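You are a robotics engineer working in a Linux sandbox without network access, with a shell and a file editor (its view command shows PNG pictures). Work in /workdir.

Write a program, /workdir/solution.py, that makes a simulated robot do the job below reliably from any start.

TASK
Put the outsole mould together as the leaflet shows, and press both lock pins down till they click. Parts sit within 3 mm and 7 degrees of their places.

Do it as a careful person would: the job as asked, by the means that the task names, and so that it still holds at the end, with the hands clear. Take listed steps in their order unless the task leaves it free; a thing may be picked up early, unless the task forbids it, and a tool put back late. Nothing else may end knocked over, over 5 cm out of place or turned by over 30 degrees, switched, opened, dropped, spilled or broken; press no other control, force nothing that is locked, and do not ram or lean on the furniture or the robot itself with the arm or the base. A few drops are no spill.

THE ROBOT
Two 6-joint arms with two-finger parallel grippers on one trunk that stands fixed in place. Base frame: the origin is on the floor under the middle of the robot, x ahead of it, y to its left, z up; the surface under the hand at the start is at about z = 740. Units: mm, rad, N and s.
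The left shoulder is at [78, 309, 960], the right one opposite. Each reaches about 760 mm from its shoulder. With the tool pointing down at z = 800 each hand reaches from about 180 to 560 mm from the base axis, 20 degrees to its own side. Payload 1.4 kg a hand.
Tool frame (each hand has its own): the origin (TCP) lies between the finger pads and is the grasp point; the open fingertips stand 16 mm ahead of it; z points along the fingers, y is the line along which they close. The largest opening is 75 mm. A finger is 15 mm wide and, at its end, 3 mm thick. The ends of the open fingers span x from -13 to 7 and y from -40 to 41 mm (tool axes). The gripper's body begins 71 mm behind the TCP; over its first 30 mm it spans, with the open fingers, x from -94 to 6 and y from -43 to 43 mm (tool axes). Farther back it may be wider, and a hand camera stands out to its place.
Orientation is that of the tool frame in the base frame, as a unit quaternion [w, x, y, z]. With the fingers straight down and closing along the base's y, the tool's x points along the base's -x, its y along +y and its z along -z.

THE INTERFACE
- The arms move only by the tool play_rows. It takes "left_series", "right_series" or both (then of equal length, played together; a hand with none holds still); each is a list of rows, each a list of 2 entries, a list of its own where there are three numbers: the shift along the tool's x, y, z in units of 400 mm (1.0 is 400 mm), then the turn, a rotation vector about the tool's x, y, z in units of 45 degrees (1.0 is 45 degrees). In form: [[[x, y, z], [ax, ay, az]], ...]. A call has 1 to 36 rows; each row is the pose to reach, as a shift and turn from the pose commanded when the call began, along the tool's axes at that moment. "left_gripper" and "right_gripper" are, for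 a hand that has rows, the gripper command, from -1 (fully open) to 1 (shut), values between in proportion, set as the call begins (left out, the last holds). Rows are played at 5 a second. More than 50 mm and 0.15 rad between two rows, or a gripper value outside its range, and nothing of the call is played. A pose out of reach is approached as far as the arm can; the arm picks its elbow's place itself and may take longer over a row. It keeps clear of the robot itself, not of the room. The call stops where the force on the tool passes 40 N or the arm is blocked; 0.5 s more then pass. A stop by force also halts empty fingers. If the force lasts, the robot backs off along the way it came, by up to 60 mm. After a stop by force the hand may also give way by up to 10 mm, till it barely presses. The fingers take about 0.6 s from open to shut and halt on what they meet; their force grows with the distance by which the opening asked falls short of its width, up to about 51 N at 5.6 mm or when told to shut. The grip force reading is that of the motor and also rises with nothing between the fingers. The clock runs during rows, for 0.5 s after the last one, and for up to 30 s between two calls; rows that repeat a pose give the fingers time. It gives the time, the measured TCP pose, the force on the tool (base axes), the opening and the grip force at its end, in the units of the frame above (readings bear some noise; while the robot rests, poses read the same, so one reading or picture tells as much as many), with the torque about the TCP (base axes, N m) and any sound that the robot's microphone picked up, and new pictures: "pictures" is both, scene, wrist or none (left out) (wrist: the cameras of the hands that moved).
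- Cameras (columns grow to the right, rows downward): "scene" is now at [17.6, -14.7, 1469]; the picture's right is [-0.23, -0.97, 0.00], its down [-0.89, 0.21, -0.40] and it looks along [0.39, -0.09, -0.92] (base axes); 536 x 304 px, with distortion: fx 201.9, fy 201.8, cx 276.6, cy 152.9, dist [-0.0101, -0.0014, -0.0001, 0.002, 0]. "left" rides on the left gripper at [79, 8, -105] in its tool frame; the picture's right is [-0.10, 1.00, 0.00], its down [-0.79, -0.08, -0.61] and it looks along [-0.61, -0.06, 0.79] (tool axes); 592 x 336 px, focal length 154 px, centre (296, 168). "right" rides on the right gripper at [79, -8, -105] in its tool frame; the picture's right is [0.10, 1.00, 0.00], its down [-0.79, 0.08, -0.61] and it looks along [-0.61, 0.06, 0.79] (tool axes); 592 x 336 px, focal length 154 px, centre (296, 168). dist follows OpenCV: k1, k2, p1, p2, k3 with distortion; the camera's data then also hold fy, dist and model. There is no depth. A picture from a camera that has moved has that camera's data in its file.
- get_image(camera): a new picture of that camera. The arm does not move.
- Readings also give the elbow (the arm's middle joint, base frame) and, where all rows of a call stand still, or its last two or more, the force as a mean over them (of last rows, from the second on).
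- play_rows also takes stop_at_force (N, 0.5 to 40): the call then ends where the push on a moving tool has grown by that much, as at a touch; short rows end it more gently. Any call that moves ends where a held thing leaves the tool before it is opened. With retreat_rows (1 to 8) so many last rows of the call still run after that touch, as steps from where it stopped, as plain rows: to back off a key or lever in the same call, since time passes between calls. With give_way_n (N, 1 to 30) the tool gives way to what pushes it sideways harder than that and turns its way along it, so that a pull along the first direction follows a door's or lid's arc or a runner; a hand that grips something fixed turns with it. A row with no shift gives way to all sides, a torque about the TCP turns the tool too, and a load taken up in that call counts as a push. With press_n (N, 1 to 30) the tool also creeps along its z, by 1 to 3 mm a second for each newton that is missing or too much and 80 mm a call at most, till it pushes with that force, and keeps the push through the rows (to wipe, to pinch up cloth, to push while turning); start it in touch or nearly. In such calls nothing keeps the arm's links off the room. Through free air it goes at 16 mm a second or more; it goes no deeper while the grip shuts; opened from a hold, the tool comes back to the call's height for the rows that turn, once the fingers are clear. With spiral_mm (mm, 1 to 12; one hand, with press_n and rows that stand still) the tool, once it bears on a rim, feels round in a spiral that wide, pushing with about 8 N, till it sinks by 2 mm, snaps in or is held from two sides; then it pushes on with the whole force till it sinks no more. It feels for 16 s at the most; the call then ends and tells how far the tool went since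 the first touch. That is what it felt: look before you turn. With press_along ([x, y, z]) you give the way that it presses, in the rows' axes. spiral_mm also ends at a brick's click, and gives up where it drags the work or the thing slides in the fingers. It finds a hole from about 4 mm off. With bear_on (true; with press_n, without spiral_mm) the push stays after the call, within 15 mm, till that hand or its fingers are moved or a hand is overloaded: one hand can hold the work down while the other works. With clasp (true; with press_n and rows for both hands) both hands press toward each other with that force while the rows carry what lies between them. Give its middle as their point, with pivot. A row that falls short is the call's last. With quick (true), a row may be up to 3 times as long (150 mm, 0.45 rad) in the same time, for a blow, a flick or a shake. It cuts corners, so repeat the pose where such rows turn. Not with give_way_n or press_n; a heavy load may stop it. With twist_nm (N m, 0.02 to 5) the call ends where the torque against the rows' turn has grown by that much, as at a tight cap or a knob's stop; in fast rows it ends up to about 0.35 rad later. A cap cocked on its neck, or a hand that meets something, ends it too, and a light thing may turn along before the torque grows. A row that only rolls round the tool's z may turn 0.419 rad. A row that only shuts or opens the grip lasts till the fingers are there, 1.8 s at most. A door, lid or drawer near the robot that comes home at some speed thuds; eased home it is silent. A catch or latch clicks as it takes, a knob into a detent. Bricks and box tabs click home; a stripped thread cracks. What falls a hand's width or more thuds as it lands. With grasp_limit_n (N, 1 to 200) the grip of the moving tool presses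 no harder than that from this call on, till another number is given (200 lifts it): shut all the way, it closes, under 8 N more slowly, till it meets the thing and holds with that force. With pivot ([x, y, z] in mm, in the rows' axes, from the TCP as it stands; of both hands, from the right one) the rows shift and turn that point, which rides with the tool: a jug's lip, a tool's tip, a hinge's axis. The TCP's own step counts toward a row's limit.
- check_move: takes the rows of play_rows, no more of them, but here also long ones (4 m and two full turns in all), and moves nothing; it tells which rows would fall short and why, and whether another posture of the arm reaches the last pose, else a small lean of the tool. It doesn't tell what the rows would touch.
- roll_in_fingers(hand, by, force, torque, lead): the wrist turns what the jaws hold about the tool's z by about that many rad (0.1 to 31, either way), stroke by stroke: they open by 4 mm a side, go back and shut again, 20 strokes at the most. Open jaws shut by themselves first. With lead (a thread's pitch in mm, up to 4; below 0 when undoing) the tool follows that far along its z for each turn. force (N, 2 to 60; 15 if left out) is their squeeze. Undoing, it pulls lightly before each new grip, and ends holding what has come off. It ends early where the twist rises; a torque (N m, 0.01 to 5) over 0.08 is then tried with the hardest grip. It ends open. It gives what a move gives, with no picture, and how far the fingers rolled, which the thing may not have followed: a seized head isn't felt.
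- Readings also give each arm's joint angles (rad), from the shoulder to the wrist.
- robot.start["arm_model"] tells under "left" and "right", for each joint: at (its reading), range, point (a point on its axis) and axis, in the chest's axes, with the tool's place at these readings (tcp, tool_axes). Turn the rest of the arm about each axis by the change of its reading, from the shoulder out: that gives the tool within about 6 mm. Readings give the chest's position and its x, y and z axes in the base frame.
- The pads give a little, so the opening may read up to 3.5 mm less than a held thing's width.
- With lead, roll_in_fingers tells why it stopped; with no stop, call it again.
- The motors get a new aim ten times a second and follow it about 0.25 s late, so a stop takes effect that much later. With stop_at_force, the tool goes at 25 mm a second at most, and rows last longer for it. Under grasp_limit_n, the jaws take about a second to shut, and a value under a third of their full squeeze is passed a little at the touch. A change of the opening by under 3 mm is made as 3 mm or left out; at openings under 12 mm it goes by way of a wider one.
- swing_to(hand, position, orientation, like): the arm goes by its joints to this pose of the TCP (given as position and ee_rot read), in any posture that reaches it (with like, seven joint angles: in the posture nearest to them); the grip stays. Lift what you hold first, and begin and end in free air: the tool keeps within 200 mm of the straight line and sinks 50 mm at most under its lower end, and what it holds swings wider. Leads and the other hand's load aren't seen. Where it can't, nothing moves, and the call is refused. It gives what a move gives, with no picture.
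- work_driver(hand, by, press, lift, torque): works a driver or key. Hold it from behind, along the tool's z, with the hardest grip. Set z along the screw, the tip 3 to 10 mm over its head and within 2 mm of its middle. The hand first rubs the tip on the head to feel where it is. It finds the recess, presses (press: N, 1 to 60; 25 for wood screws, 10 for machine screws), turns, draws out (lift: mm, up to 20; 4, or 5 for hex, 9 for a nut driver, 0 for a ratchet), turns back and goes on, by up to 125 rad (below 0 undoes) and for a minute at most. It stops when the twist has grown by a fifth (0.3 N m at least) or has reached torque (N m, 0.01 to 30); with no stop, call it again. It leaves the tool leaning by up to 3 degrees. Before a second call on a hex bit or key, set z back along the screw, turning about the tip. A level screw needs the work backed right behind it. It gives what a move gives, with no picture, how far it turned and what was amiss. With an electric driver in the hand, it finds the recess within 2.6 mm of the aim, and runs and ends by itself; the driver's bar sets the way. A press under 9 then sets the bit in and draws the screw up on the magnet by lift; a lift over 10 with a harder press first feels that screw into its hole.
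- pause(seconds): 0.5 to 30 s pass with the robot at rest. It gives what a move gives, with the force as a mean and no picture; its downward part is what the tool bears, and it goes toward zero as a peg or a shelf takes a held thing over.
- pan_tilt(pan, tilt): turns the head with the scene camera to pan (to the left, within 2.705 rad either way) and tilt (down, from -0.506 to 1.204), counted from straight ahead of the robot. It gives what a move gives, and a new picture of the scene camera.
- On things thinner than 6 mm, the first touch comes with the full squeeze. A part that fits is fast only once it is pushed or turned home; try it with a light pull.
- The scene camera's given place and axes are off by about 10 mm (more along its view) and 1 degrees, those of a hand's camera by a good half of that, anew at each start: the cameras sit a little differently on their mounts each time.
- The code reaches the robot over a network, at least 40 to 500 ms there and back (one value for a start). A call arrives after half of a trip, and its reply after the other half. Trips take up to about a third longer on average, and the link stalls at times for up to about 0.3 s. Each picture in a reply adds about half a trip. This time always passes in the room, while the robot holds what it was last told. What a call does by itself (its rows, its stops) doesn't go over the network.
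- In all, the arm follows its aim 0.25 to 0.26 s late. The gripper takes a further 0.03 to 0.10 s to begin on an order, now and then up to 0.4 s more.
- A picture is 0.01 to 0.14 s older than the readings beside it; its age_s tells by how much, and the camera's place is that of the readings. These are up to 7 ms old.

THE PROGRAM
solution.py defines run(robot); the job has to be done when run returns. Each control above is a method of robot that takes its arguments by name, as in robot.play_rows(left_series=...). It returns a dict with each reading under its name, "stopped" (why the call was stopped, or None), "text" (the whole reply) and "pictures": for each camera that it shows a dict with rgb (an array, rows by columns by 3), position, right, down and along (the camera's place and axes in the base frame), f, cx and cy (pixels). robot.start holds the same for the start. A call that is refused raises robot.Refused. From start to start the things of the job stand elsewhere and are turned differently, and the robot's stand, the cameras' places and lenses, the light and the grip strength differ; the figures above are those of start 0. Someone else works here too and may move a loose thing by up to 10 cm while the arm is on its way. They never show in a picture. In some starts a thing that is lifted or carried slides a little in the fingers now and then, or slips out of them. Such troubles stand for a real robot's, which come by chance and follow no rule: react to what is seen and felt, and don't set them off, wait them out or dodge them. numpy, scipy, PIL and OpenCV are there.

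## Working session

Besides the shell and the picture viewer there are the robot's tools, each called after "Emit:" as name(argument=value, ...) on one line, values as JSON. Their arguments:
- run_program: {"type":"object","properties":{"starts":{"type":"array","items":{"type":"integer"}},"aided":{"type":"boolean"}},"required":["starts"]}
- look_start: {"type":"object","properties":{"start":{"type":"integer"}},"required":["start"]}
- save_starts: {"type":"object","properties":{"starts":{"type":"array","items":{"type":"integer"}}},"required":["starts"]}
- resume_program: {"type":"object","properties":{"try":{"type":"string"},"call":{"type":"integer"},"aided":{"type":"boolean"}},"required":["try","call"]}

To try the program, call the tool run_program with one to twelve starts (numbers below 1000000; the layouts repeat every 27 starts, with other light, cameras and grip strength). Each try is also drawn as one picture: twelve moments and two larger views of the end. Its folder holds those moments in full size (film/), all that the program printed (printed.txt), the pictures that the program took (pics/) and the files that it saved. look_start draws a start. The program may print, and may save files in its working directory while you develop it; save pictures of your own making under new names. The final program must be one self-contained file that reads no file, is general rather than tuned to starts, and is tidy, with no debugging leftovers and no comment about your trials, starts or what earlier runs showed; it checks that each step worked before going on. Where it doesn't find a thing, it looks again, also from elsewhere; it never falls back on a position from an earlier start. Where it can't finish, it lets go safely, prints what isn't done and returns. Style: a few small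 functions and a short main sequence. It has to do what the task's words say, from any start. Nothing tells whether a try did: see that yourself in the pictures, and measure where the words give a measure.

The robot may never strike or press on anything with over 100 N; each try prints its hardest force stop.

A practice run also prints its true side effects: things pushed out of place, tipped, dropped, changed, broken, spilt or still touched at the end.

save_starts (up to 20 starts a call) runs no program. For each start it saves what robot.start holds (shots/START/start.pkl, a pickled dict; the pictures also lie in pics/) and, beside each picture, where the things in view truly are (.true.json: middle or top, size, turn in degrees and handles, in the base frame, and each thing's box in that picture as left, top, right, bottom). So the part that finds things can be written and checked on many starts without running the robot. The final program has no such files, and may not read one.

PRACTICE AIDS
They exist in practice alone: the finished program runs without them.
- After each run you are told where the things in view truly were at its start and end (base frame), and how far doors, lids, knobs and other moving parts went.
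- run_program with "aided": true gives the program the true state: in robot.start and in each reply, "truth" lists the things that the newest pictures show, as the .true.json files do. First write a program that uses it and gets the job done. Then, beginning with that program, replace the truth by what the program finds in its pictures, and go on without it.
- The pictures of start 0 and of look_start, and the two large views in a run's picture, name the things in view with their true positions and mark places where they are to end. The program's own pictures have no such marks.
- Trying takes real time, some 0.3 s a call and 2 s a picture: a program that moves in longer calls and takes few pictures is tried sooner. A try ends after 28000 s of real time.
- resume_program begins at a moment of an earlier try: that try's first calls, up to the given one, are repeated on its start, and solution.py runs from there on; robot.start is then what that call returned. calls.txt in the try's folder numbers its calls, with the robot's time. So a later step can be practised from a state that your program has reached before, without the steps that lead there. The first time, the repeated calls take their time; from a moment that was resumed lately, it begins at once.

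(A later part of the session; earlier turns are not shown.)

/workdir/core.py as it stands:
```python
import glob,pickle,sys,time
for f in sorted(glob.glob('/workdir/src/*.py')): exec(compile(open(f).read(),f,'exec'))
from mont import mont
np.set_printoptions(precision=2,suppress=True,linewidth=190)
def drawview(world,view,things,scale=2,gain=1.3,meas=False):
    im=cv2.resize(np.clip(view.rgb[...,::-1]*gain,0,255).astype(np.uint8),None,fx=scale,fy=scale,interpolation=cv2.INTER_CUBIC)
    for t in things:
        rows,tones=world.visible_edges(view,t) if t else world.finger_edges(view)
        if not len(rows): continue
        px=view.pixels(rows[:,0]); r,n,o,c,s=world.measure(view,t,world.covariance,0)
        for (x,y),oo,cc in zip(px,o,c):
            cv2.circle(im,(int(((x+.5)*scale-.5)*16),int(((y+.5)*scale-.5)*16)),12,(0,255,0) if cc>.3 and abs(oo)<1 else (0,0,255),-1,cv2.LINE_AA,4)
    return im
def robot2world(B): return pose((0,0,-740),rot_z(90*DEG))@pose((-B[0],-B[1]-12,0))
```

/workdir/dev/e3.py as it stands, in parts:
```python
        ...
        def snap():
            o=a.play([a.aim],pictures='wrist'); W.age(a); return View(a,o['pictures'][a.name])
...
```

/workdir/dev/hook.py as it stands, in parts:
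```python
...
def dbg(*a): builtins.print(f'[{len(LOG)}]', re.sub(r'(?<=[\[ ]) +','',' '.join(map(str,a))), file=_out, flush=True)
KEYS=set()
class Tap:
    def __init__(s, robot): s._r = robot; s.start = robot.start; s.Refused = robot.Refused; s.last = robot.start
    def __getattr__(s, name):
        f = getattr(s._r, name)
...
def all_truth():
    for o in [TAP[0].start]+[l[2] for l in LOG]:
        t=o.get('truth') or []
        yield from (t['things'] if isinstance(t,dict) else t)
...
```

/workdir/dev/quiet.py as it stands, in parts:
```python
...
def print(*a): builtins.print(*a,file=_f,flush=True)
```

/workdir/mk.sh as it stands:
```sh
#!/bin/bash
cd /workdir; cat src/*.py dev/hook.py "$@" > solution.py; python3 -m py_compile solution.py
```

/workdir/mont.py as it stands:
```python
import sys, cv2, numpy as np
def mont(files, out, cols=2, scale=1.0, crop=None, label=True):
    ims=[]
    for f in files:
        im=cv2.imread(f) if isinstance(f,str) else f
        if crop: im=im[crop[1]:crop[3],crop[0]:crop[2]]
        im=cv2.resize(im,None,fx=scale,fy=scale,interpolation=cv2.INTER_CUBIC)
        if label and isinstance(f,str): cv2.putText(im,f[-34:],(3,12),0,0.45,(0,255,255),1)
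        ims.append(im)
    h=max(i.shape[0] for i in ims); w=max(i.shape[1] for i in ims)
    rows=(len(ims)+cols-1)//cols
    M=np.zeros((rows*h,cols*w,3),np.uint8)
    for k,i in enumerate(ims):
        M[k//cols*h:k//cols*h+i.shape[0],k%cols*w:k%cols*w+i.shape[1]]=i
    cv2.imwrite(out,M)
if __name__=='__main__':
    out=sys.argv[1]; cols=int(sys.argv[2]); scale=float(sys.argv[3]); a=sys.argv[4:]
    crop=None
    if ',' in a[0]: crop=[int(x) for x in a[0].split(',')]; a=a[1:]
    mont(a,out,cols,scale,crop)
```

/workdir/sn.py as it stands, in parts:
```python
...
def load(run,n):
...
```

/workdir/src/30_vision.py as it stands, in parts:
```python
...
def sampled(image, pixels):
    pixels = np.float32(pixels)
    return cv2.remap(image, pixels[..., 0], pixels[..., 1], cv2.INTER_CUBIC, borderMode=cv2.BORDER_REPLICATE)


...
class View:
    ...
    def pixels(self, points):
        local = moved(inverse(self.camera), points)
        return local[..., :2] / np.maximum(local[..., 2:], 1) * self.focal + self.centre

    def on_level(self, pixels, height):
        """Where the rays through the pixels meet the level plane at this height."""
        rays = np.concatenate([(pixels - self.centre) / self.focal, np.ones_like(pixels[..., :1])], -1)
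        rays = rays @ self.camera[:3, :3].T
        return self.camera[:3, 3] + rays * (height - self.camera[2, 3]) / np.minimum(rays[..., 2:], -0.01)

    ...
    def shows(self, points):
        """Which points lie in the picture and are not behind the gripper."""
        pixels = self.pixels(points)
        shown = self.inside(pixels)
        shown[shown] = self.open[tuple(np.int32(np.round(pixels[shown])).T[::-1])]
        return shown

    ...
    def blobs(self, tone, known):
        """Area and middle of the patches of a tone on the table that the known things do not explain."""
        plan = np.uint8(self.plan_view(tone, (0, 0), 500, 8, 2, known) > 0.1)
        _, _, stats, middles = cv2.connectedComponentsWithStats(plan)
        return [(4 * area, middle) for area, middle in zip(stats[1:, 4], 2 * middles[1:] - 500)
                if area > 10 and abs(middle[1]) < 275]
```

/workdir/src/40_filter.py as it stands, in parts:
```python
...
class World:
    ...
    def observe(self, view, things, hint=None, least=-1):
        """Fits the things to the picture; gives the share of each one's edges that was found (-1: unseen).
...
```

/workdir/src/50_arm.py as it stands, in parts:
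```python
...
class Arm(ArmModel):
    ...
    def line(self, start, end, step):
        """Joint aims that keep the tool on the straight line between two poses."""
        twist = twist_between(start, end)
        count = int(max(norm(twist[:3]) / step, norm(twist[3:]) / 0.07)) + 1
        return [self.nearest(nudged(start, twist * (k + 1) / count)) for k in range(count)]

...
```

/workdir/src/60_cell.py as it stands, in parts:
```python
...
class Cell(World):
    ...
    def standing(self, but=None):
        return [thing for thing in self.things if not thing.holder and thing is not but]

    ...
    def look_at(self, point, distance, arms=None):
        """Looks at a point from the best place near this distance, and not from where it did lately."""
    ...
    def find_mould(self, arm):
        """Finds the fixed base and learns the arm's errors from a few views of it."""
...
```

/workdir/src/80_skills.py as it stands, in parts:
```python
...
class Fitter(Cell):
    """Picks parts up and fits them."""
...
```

Emit:
run_program(starts=[10], aided=true)

```text
start 10: the program ran to its end; ended at 58 s after 25 calls; force stops 0; side effects: none; picture: runs/070_start10/film.png
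truly, at the start (base frame, mm): heel tread plate middle [353.0, -285.0, 752.0], turned 29.0 degrees; arch tread plate middle [406.0, -369.0, 747.0], turned 10.0 degrees; ball tread plate middle [480.0, -274.0, 747.0], turned -133.0 degrees; toe tread plate middle [655.0, -260.0, 747.0], turned -22.0 degrees; heel filler middle [427.0, -182.0, 745.0], turned 112.0 degrees; mould frame middle [412.0, -15.0, 751.0], turned 120.0 degrees; mould lid middle [461.0, 223.0, 755.0], turned -21.0 degrees; guide pin middle [617.0, 335.0, 782.0], turned -90.0 degrees; air vent middle [403.0, 335.0, 776.0], turned -90.0 degrees; guide pin middle [577.0, 335.0, 782.0], turned -90.0 degrees; air vent middle [369.0, 335.0, 776.0], turned -90.0 degrees; pouring bush middle [443.0, 335.0, 779.0], turned -90.0 degrees; lock pin middle [583.0, 403.0, 750.0], turned -93.0 degrees; lock pin middle [442.0, 410.0, 750.0], turned -100.0 degrees; yellow sandal middle [427.0, 595.0, 760.0], turned -5.0 degrees; shoe box lid flap middle [502.0, 680.0, 741.0], turned to 0.0 degrees (shut 90.0, open 0.0)
truly, at the end (base frame, mm): heel tread plate middle [353.0, -285.0, 752.0], turned 29.0 degrees; arch tread plate middle [406.0, -369.0, 747.0], turned 10.0 degrees; ball tread plate middle [480.0, -274.0, 747.0], turned -133.0 degrees; toe tread plate middle [655.0, -260.0, 747.0], turned -22.0 degrees; heel filler middle [427.0, -182.0, 745.0], turned 112.0 degrees; mould frame middle [412.0, -15.0, 751.0], turned 120.0 degrees; mould lid middle [461.0, 223.0, 755.0], turned -21.0 degrees; guide pin middle [617.0, 335.0, 782.0], turned -90.0 degrees; guide pin middle [577.0, 335.0, 782.0], turned -90.0 degrees; air vent middle [369.0, 335.0, 776.0], turned -90.0 degrees; pouring bush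 middle [443.0, 335.0, 779.0], turned -90.0 degrees; lock pin middle [583.0, 403.0, 750.0], turned -93.0 degrees; lock pin middle [442.0, 410.0, 750.0], turned -100.0 degrees; yellow sandal middle [427.0, 595.0, 760.0], turned -5.0 degrees; shoe box lid flap middle [502.0, 680.0, 741.0], turned to 0.0 degrees (shut 90.0, open 0.0); buckle pack middle [577.0, 595.0, 751.0], turned -82.0 degrees
truly, parts that move: shoe box lid flap turns from 90 (shut) to 0 (open) degrees: 0 at the start, 0 to 0 on the way, 0 at the end
```

```bash
cd /workdir; grep -v "^\[.*look" runs/070_start10/out.txt | cut -c1-400; ls runs/070_start10; cd runs/070_start10; python3 ../../mont.py ../../v/a.png 2 0.8 $(ls o*.jpg | head -6)
```

```text
[13] (220, -140) [(np.int32(1312), array([-412., -88.]))]
[15] (380, -50) []
[17] (280, 110) []
[19] (60, 90) [(np.int32(1836), array([-453., -101.])), (np.int32(44), array([-481., 26.])), (np.int32(44), array([-482., 40.])), (np.int32(52), array([-481., 55.])), (np.int32(56), array([-480., 71.])), (np.int32(52), array([-480., 87.])), (np.int32(64), array([-478., 106.])), (np.int32(68), array([-478., 125.])), (np.int32(108), array([-476., 146.])), (np.int32(88), array([-473., 169.])), (np.in
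[21] (300, -120) [(np.int32(1484), array([-23., -271.]))]
[23] (430, -150) [(np.int32(720), array([416., -264.]))]
[25] (430, 50) []
[25] []
calls.txt
check.pkl
film
film.png
kin.pkl
log.pkl
o0013.jpg
o0015.jpg
o0017.jpg
o0019.jpg
o0021.jpg
o0023.jpg
o0025.jpg
out.txt
pics
printed.txt
snap.pkl
solution.py
```

View /workdir/v/a.png

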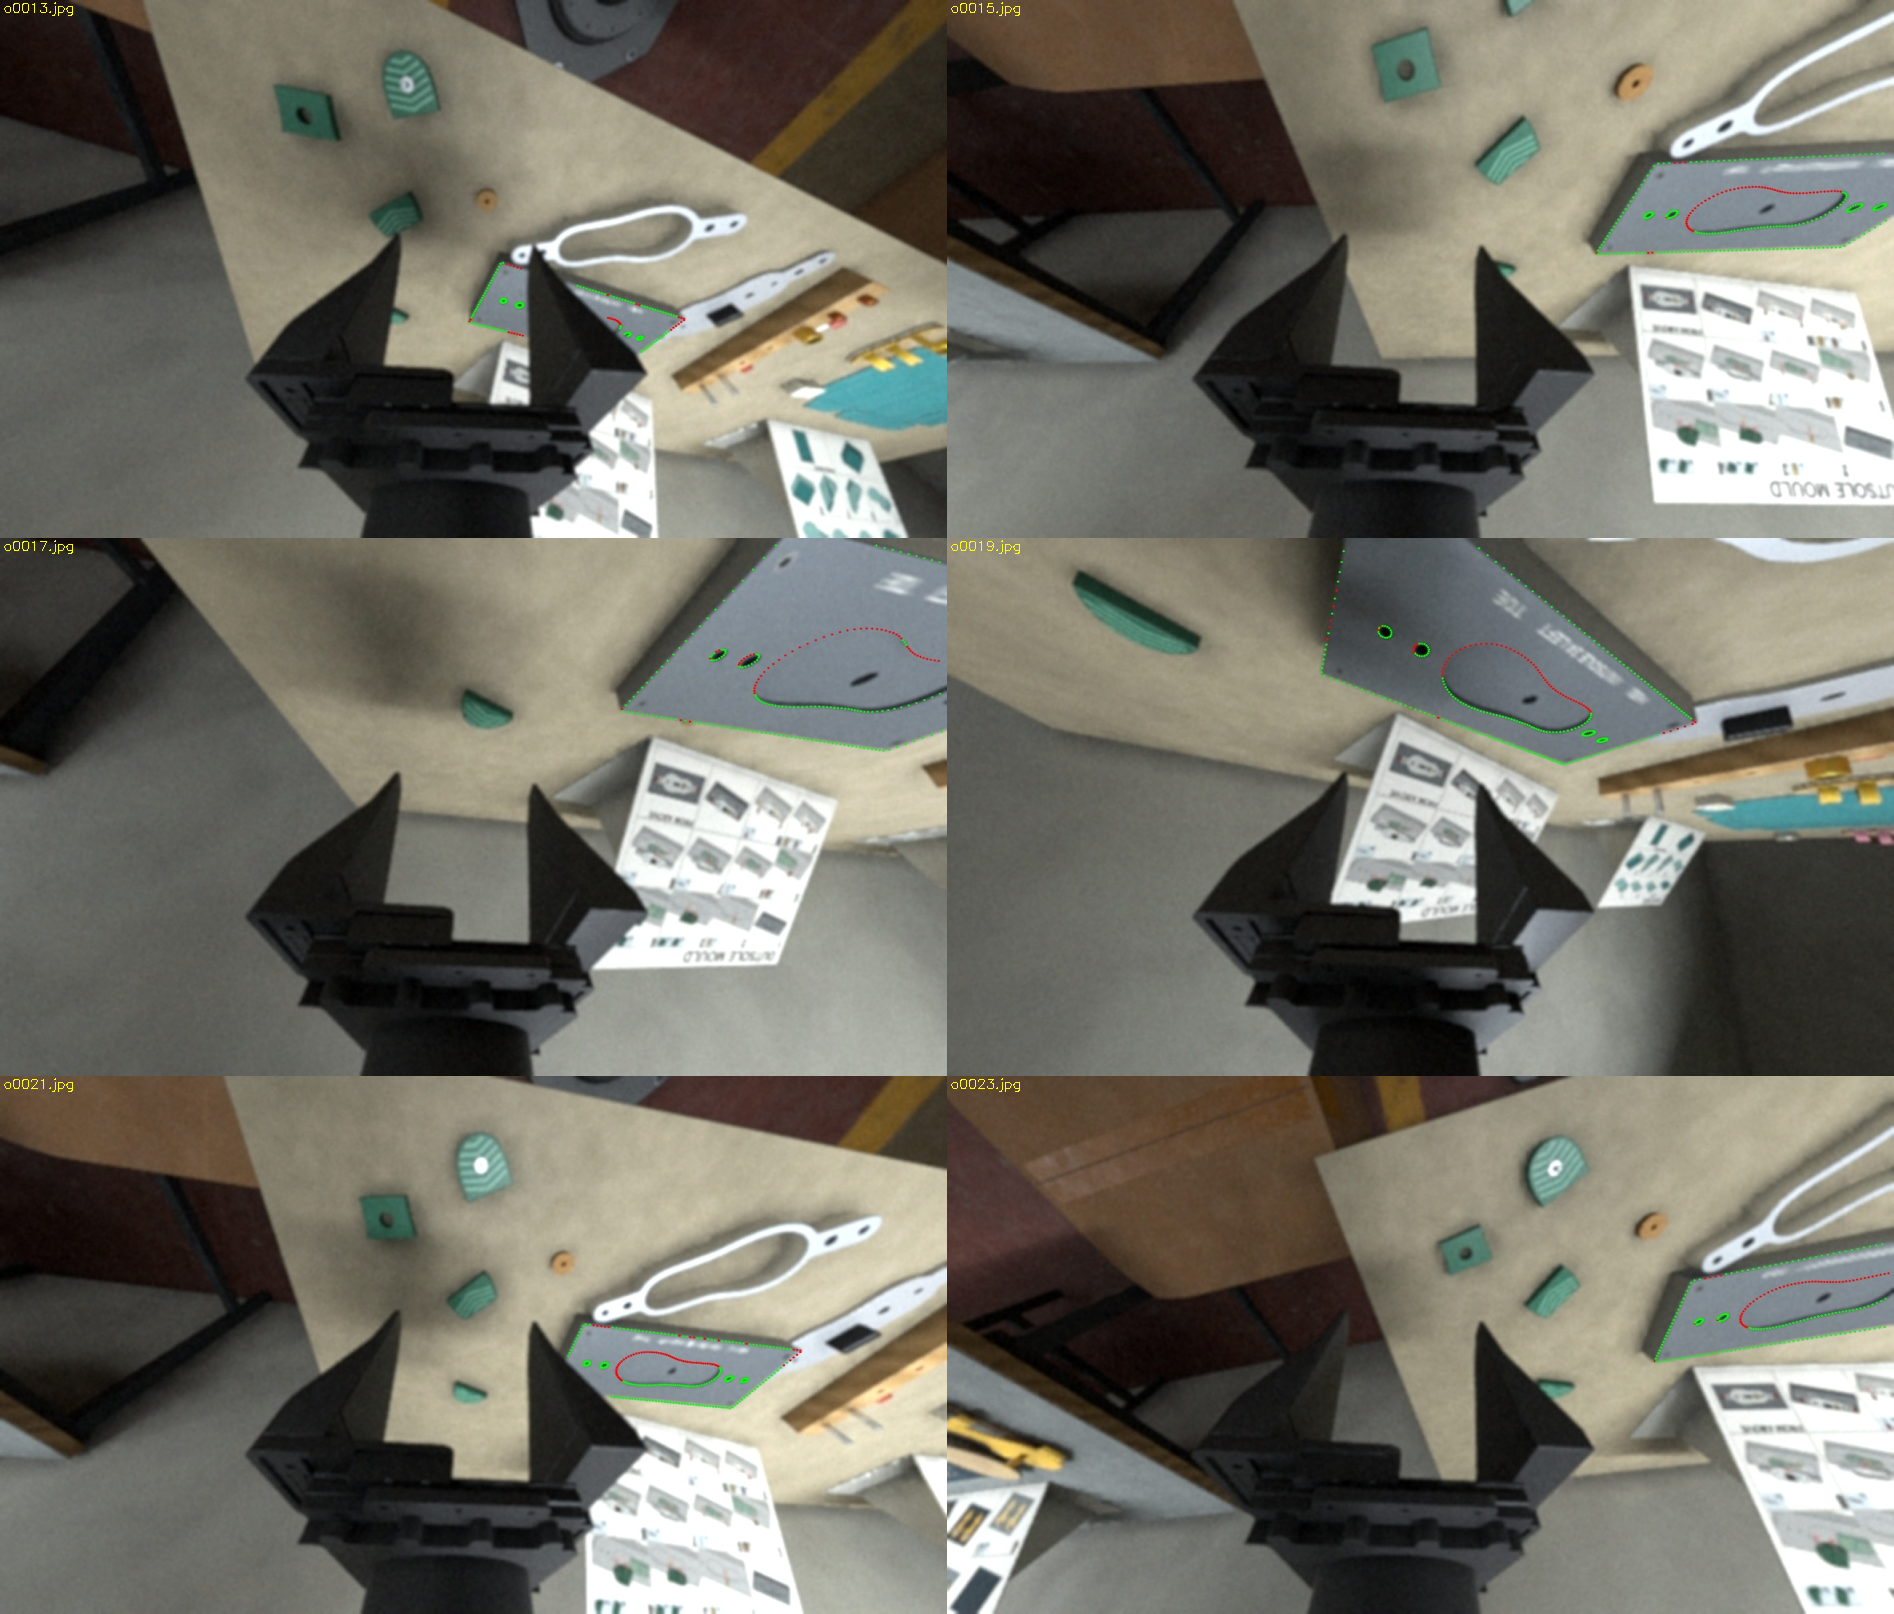

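```bash
cd /workdir; ls runs/070_start10/pics | tr '\n' ' '; python3 - <<'E'
from core import *
from sn import load
ims=[]
for n in (17,19):
    c,arm,v=load('070_start10',n)
    im=np.clip(v.rgb[...,::-1]*1.3,0,255).astype(np.uint8)
    p=v.pixels(np.array([[60,70,20.]]))[0].astype(int)
    ims.append(cv2.resize(im[p[1]-45:p[1]+45,p[0]-90:p[0]+90],None,fx=6,fy=6,interpolation=cv2.INTER_CUBIC))
cv2.imwrite('v/a.png',np.vstack(ims))
E
```

```text
000_left.json 000_left.png 000_right.json 000_right.png 000_scene.json 000_scene.png 004_right.json 004_right.png 006_right.json 006_right.png 009_right.json 009_right.png 012_right.json 012_right.png 014_right.json 014_right.png 017_right.json 017_right.png 020_right.json 020_right.png 023_right.json 023_right.png 025_right.json 025_right.png 028_right.json 028_right.png 031_right.json 031_right.png 033_right.json 033_right.png 
```

View /workdir/v/a.png

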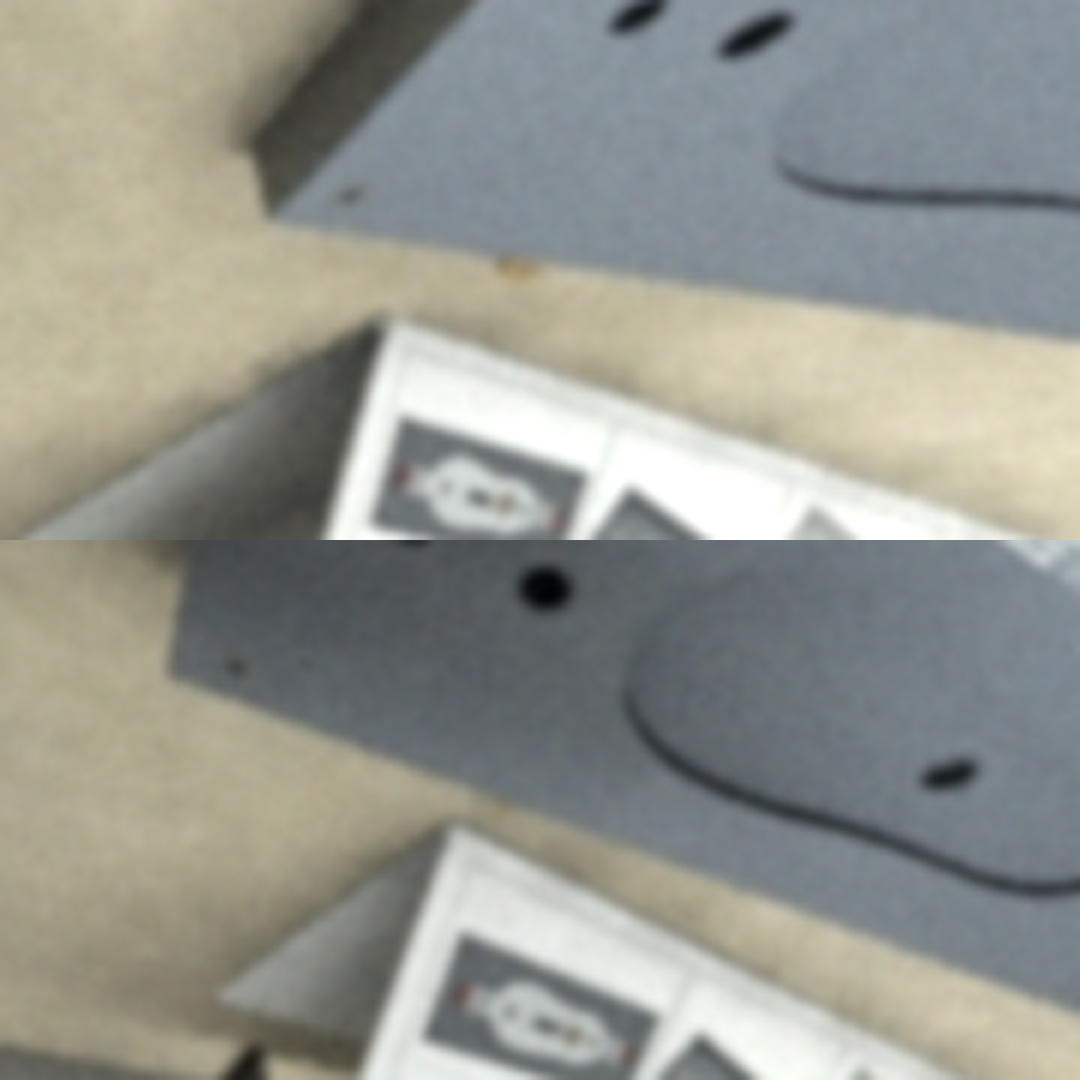

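```bash
cd /workdir; python3 - <<'E'
from core import *
from sn import load
A=[];b=[]
for n,(u,w) in ((17,(515,267)),(19,(498,806-540))):
    c,arm,v=load('070_start10',n)
    p=v.pixels(np.array([[60,70,20.]]))[0].astype(int)
    px=np.array([p[0]-90+u/6-.5,p[1]-45+w/6-.5])
    print(np.round(v.camera[:3,3]),[np.round(v.on_level(px,h)) for h in (28,21,12,0)])
E
```

```text
[298. -95. 201.] [array([80., 62., 28.]), array([71., 69., 21.]), array([60., 77., 12.]), array([45., 88.,  0.])]
[ 153. -122.  162.] [array([76., 61., 28.]), array([72., 71., 21.]), array([67., 83., 12.]), array([ 61., 100.,   0.])]
```

```bash
cd /workdir; cat > dev/x_s.py <<'E'
def main(robot):
    c=Fitter(robot)
    right,left=c.arms
    views=c.find_mould(right)
    for k in range(4):
        v=c.look_at((71,68,12),120,[right]); dbg(np.round(v.camera[:3,3]),[(a,np.round(b)) for a,b in v.blobs('yellow',c.standing())][:3])
    dbg([t for t in all_truth() if 'stamp' in t['name']][:1])
E
./mk.sh dev/x_s.py
```

```text
(no output)
```

Emit:
run_program(starts=[10], aided=true)

```text
start 10: the program ran to its end; ended at 50 s after 19 calls; force stops 0; side effects: none; picture: runs/071_start10/film.png
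truly, at the start (base frame, mm): heel tread plate middle [353.0, -285.0, 752.0], turned 29.0 degrees; arch tread plate middle [406.0, -369.0, 747.0], turned 10.0 degrees; ball tread plate middle [480.0, -274.0, 747.0], turned -133.0 degrees; toe tread plate middle [655.0, -260.0, 747.0], turned -22.0 degrees; heel filler middle [427.0, -182.0, 745.0], turned 112.0 degrees; mould frame middle [412.0, -15.0, 751.0], turned 120.0 degrees; mould lid middle [461.0, 223.0, 755.0], turned -21.0 degrees; guide pin middle [617.0, 335.0, 782.0], turned -90.0 degrees; air vent middle [403.0, 335.0, 776.0], turned -90.0 degrees; guide pin middle [577.0, 335.0, 782.0], turned -90.0 degrees; air vent middle [369.0, 335.0, 776.0], turned -90.0 degrees; pouring bush middle [443.0, 335.0, 779.0], turned -90.0 degrees; lock pin middle [583.0, 403.0, 750.0], turned -93.0 degrees; lock pin middle [442.0, 410.0, 750.0], turned -100.0 degrees; yellow sandal middle [427.0, 595.0, 760.0], turned -5.0 degrees; shoe box lid flap middle [502.0, 680.0, 741.0], turned to 0.0 degrees (shut 90.0, open 0.0)
truly, at the end (base frame, mm): heel tread plate middle [353.0, -285.0, 752.0], turned 29.0 degrees; arch tread plate middle [406.0, -369.0, 747.0], turned 10.0 degrees; ball tread plate middle [480.0, -274.0, 747.0], turned -133.0 degrees; toe tread plate middle [655.0, -260.0, 747.0], turned -22.0 degrees; size stamp middle [614.0, -59.0, 750.0], turned -92.0 degrees; heel filler middle [427.0, -182.0, 745.0], turned 112.0 degrees; mould frame middle [412.0, -15.0, 751.0], turned 120.0 degrees; mould lid middle [461.0, 223.0, 755.0], turned -21.0 degrees; guide pin middle [617.0, 335.0, 782.0], turned -90.0 degrees; guide pin middle [577.0, 335.0, 782.0], turned -90.0 degrees; air vent middle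 [369.0, 335.0, 776.0], turned -90.0 degrees; pouring bush middle [443.0, 335.0, 779.0], turned -90.0 degrees; lock pin middle [583.0, 403.0, 750.0], turned -93.0 degrees; lock pin middle [442.0, 410.0, 750.0], turned -100.0 degrees; mould leaflet middle [793.0, 128.0, 873.0], turned -102.0 degrees; yellow sandal middle [427.0, 595.0, 760.0], turned -5.0 degrees
truly, parts that move: shoe box lid flap turns from 90 (shut) to 0 (open) degrees: 0 at the start, 0 to 0 on the way, 0 at the end
```

```bash
cd /workdir; cat runs/071_start10/out.txt | cut -c1-330; python3 - <<'E'
from core import *
from sn import load
ims=[]
for n in (13,15,17,19):
    c,arm,v=load('071_start10',n)
    im=np.clip(v.rgb[...,::-1]*1.3,0,255).astype(np.uint8)
    p=v.pixels(np.array([[70,67,20.]]))[0].astype(int)
    ims.append(cv2.resize(im[max(p[1]-45,0):max(p[1]-45,0)+90,p[0]-60:p[0]+60],None,fx=5,fy=5,interpolation=cv2.INTER_CUBIC))
cv2.imwrite('v/a.png',np.vstack([np.hstack(ims[:2]),np.hstack(ims[2:])]))
E
```

```text
[13] look r [139. 53. 90.] inn [-0.4 -0.4 0. ] bas56 q3 -0.7 | 
[13] [268. 30. 97.] [(np.int32(72), array([-408., -240.])), (np.int32(68), array([-403., -174.])), (np.int32(172), array([-416., -148.]))]
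[15] look r [77. 63. 66.] inn [0.2 0. 0.4] bas71 q3 -0.4 | 
[15] [131. -54. 94.] [(np.int32(84), array([-437., 150.])), (np.int32(216), array([-440., 181.])), (np.int32(176), array([-441., 218.]))]
[17] look r [71. 51. 68.] inn [-0.3 -1.1 -0.3] bas75 q3 -0.2 | 
[17] [71. -80. 75.] [(np.int32(80), array([-446., 183.])), (np.int32(100), array([-444., 205.])), (np.int32(92), array([-445., 228.]))]
[19] look r [138. 53. 92.] inn [-0.5 -0.2 0.8] bas55 q3 -0.7 | 
[19] [267. 30. 99.] [(np.int32(96), array([-424., -248.])), (np.int32(476), array([-407., -127.])), (np.int32(44), array([-389., -89.]))]
[19] [{'name': 'size stamp', 'centre': [614.0, -59.0, 750.0], 'size': [12.0, 12.0, 21.0], 'yaw': -92.0, 'tilt': 0, 'foot_top_z': [740.0, 761.0]}]
```

View /workdir/v/a.png

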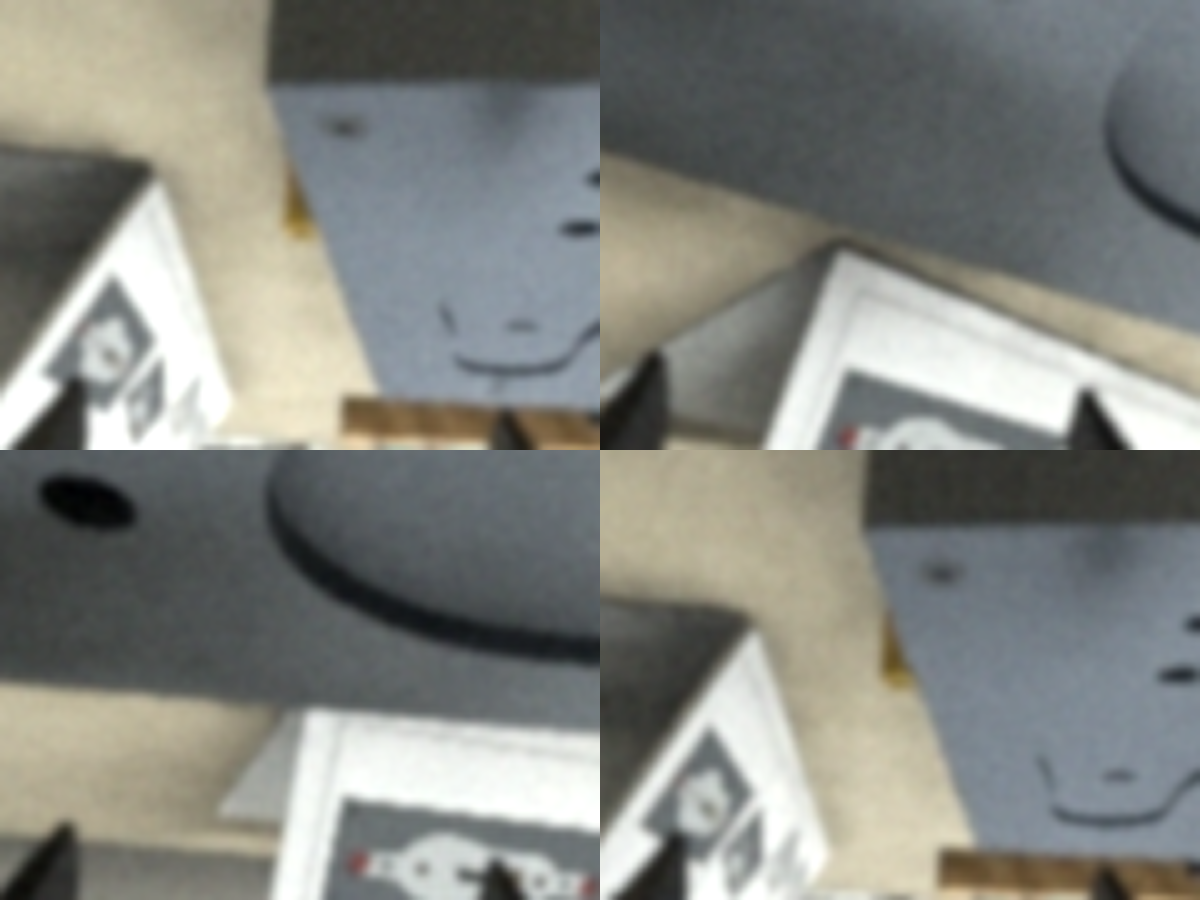

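```bash
cd /workdir; python3 - <<'E'
from core import *
from sn import load
ims=[]
for run,n in (('070_start10',21),('070_start10',23),('062_start12',24),('062_start13',24)):
    try: c,arm,v=load(run,n)
    except KeyError:
        S=pickle.load(open(f'runs/{run}/snap.pkl','rb')); n=[k for k in S if k>=n][0]; c,arm,v=load(run,n)
    X,Y=np.meshgrid(np.arange(-700,700,2.),np.arange(400,-400,-2.))
    P=np.dstack([X,Y,0*X]); im=np.clip(sampled(v.rgb,v.pixels(P))[...,::-1]*1.2*v.shows(P)[...,None],0,255).astype(np.uint8).copy()
    for x in range(-600,601,100): cv2.line(im,((x+700)//2,0),((x+700)//2,400),(0,0,255) if abs(x)==500 else (90,90,90),1)
    for y in (-250,0,250): cv2.line(im,(0,(400-y)//2),(700,(400-y)//2),(0,0,255),1)
    ims.append(im)
cv2.imwrite('v/a.png',np.vstack([np.hstack(ims[:2]),np.hstack(ims[2:])]))
E
```

```text
(no output)
```

View /workdir/v/a.png

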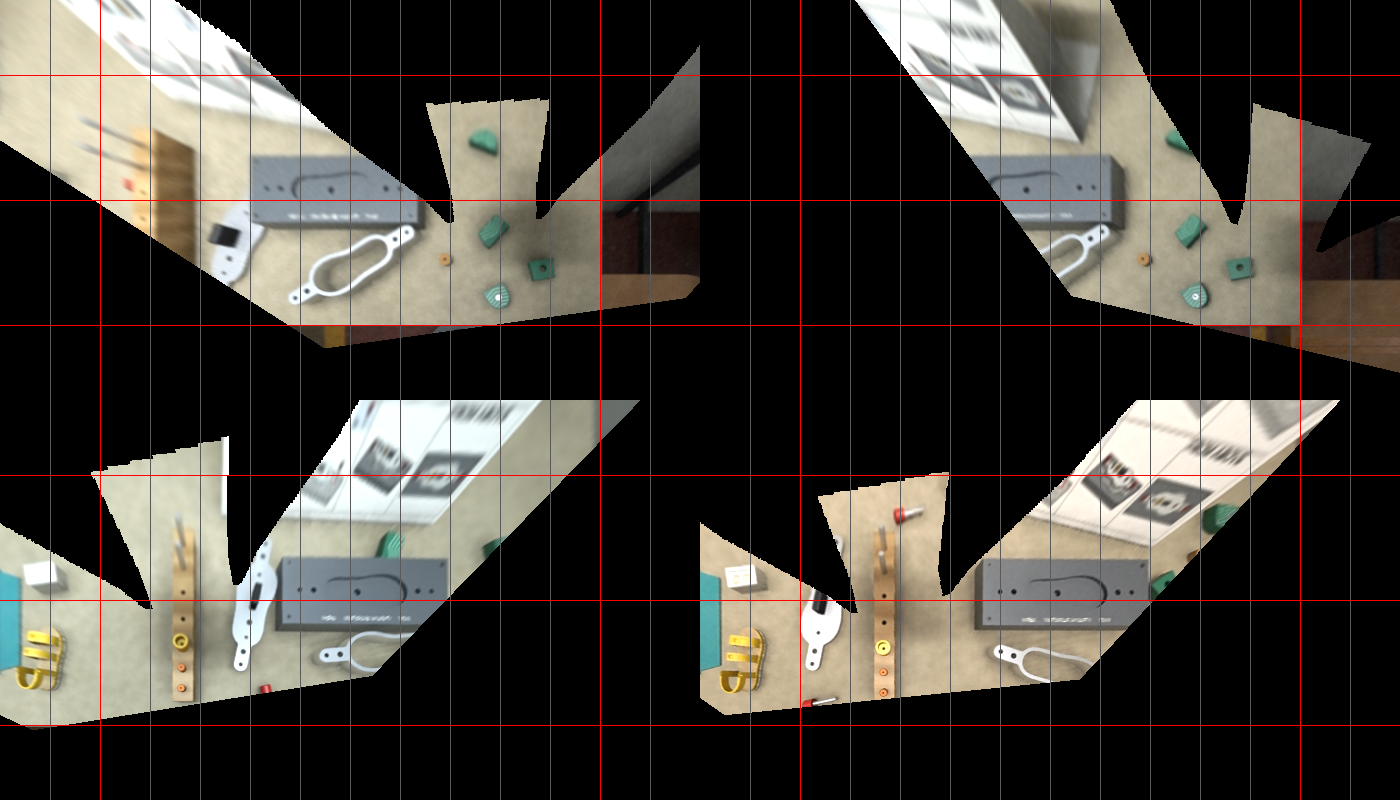

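```bash
cd /workdir; cat sn.py | head -30; python3 - <<'E'
from core import *
from sn import load
for run in ('070_start10','062_start12','062_start13','062_start8'):
    S=pickle.load(open(f'runs/{run}/snap.pkl','rb')); out=[]
    for n in [k for k in S if 3<k<22]:
        c,arm,v=load(run,n); c.observe(v,[c.base])
        if not v.shows(np.array([[-10,0,23.]]))[0]: continue
        X,Y=np.meshgrid(np.arange(-24,3,.25),np.arange(-13,14,.25)); g=sampled(v.rgb[...,1],v.pixels(np.dstack([X,Y,0*X+23])))
        m=g<(np.median(g)+g.min())/2
        out.append((X[m].mean(),Y[m].mean(),np.sqrt(m.sum()/16/np.pi)))
    print(run,np.round(out,1).tolist())
E
```

```text
from core import *
import core,functools
class Fake:
    Refused=Exception
    def __init__(s,st): s.start=st
@functools.lru_cache(2)
def files(run): return pickle.load(open(f'/workdir/runs/{run}/log.pkl','rb')),pickle.load(open(f'/workdir/runs/{run}/snap.pkl','rb'))
def load(run,n):
    (st,L),S=files(run); S=S[n]; c=[x for x in (globals().get('Fitter'),globals().get('Cell')) if x][0](Fake(st)); A={a.name:a for a in c.arms}
    for t in list(c.things): c.remove(t)
    for name,where,h in S['things']:
        t=c.add(name,where.copy(),np.zeros(6)); t.holder=A.get(h)
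        if h: A[h].load=t
    c.base=c.things[0]; c.covariance=np.float64(S['cov'])
    for h,d in S['arms'].items():
        A[h].__dict__.update({k:({kk:vv.copy() for kk,vv in v.items()} if k=='errors' else v) for k,v in d.items()}); A[h].aim=A[h].angles
    a=A[S['arm']]; c.arm=a
    return c,a,View(a,L[n-1][2]['pictures'][a.name])
def ortho(v,M,z,w,h,res):
    u,t=np.meshgrid((np.arange(int(w*res))+.5)/res-w/2,-((np.arange(int(h*res))+.5)/res-h/2))
    P=moved(M,np.stack([u,t,np.full_like(u,z)],-1)); return np.clip(sampled(v.rgb,v.pixels(P))[...,::-1]*150/np.exp(v.arm.table_light),0,255).astype(np.uint8)
def crop(c,v,point,things,half=45,scale=6):
    im=drawview(c,v,[t for t in things if t.prisms[0].tone],scale); x,y=np.int32(v.pixels(np.array(point,float))*scale); im=np.pad(im,((half*scale,)*2,(half*scale,)*2,(0,0)))
    return im[y:y+2*half*scale,x:x+2*half*scale]
070_start10 [[-10.2, 2.3, 4.8], [-10.9, 2.7, 4.7], [-10.4, 1.3, 5.2], [-10.0, 1.7, 5.0], [-10.6, 0.9, 5.0], [-11.0, 0.9, 5.3], [-10.5, 1.1, 5.0], [-10.7, 1.6, 5.0]]
062_start12 [[-10.3, 2.4, 4.8], [-10.9, 2.7, 4.5], [-9.7, 1.6, 5.1], [-10.2, 1.8, 4.9], [-1.7, -4.9, 6.6], [-10.0, 2.5, 4.7], [-9.6, 2.8, 4.4], [-9.5, 1.8, 5.1]]
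062_start13 [[-10.5, 2.1, 5.2], [-10.8, 2.3, 4.9], [-10.0, 1.1, 5.3], [-10.2, 1.7, 5.4], [-6.8, -9.3, 7.3], [-9.6, 2.6, 4.7], [-9.1, 2.5, 4.6], [-9.6, 1.7, 5.3]]
062_start8 [[-10.4, 2.0, 5.2], [-10.9, 2.2, 4.9], [-10.0, 1.2, 5.5], [-10.5, 1.6, 5.4], [-11.6, 9.9, 7.9], [-9.8, 2.3, 4.6], [-9.7, 2.5, 4.5], [-9.3, 1.5, 5.4]]
```

```bash
cd /workdir; cat dev/x_a.py | cut -c1-220 | head -40; cat launch.py | head -40; cat ed.py
```

```text
def main(robot):
    c=restore(robot,STATE); a=c.arm; t=a.load; R=pose(axes=rot_z(heading(t.where())))[:3,:3]
    def st(d,tip): return pose((LOCK_X+d[0],d[1],tip),R)
    a.glide(raised(a.tool(),30))
    for x in list(c.things):
        if x.name in('vent','bush'): c.remove(x)
    for name in('lid','frame'):
        lid=c.named(name)[0]
        site=Site(c,lid,lid.pose); site.least[0]=np.inf; site.costs[0]=np.inf
        k,g,cost=site.cheapest(site.grips.costs); start,opening=site.stance(k,g)
        c.pick(lid,Hold(cost,c.arms[k],site.grips.tools[g],site.grips.widths[g],opening,start,None,None)); say(name,'up')
        if name=='lid': c.recover()
    c.travel(a,st((0,0),75)@inverse(t.pose)); c.check_load(a)
    c.steer(a,lambda:st((0,0),50))
    for z in range(47,22,-3):
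        left=c.set_down(a,st((0,0),z),2.5); builtins.print(z,round(left,1),force(a),short().split('ve')[0])
    c.look(a); w=a.width; c.hand_over(t,None); a.play([a.aim]*2,w+8); builtins.print(short())
import sys,pickle,numpy as np,re,glob,os
def th(o):
    t=o.get('truth') or []
    return t['things'] if isinstance(t,dict) else t
for d in sorted(glob.glob('runs/*/log.pkl')):
    run=d.split('/')[1]
    if int(run[:3])<int(sys.argv[1]): continue
    if not os.path.exists(f'runs/{run}/check.pkl'): continue
    C=pickle.load(open(f'runs/{run}/check.pkl','rb'))
    Bs=[v[1].get('base') for v in C.values() if v[1].get('base') is not None]
    if not Bs: continue
    B=Bs[-1]
    st,LOG=pickle.load(open(d,'rb'))
    state={}; pins={}; lastlid=None; out=[]; hist=[]
    for i,(n,kw,o) in enumerate(LOG,1):
        T=[(t['name'],np.array([-(t['centre']-B)[1],(t['centre']-B)[0],(t['centre']-B)[2]]),t.get('tilt',0),t.get('yaw',0)) for t in th(o) if 'centre' in t]
        lid=[p for nm,p,tl,y in T if nm=='mould lid']
        if not lid or abs(lid[0][2]-65)>2: continue
        lp=[(np.round(p-(0,0,30)),tl) for nm,p,tl,y in T if nm=='lock pin' and abs(abs(p[0])-120)<8 and abs(p[1])<10]
        for hole in (58,-66.8,-36.5):
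            v=[(p,tl) for nm,p,tl,y in T if nm==('air vent' if hole!=-36.5 else 'pouring bush') and np.linalg.norm(p[:2]-(hole,0))<(45) and p[2]<110]
            v=sorted(v,key=lambda x:np.linalg.norm(x[0][:2]-(hole,0)))
            seated=bool(v) and np.linalg.norm(v[0][0][:2]-(hole,0))<4 and v[0][0][2]<(61.5 if hole!=-36.5 else 64.5) and v[0][1]<8
            if seated: state[hole]=state.get(hole,0)+1
            else:
                if state.get(hole,0)>8 and (v or 'pictures' not in kw): 
                    out.append(f'  LAUNCH {hole} @{i} {n} -> {v and (np.round(v[0][0]),v[0][1])} pins {hist[-1][1]} -> {lp} lid {np.round(hist[-1][0])}->{np.round(lid[0])}')
                    state[hole]=0
        for p,tl in lp:
            k=np.sign(p[0])
            if p[2]<43 and k not in pins and any(state.get(h,0)>8 for h in (58,-66.8)): pins[k]=i; out.append(f'  pin {k} taken @{i} seen {[h for h in state if state[h]>8]}')
        hist.append((lid[0],lp))
    if out: print(run); print('\n'.join(out))
    del st,LOG
def sub(p,*pairs):
    p='/workdir/'+p; s=open(p).read()
    for a,b in zip(pairs[::2],pairs[1::2]):
        assert a in s,(p,a); s=s.replace(a,b)
    open(p,'w').write(s)
def between(p,a,b,new):
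    p='/workdir/'+p; s=open(p).read(); i=s.index(a); j=s.index(b,i) if b else len(s); open(p,'w').write(s[:i]+new+s[j:])
```

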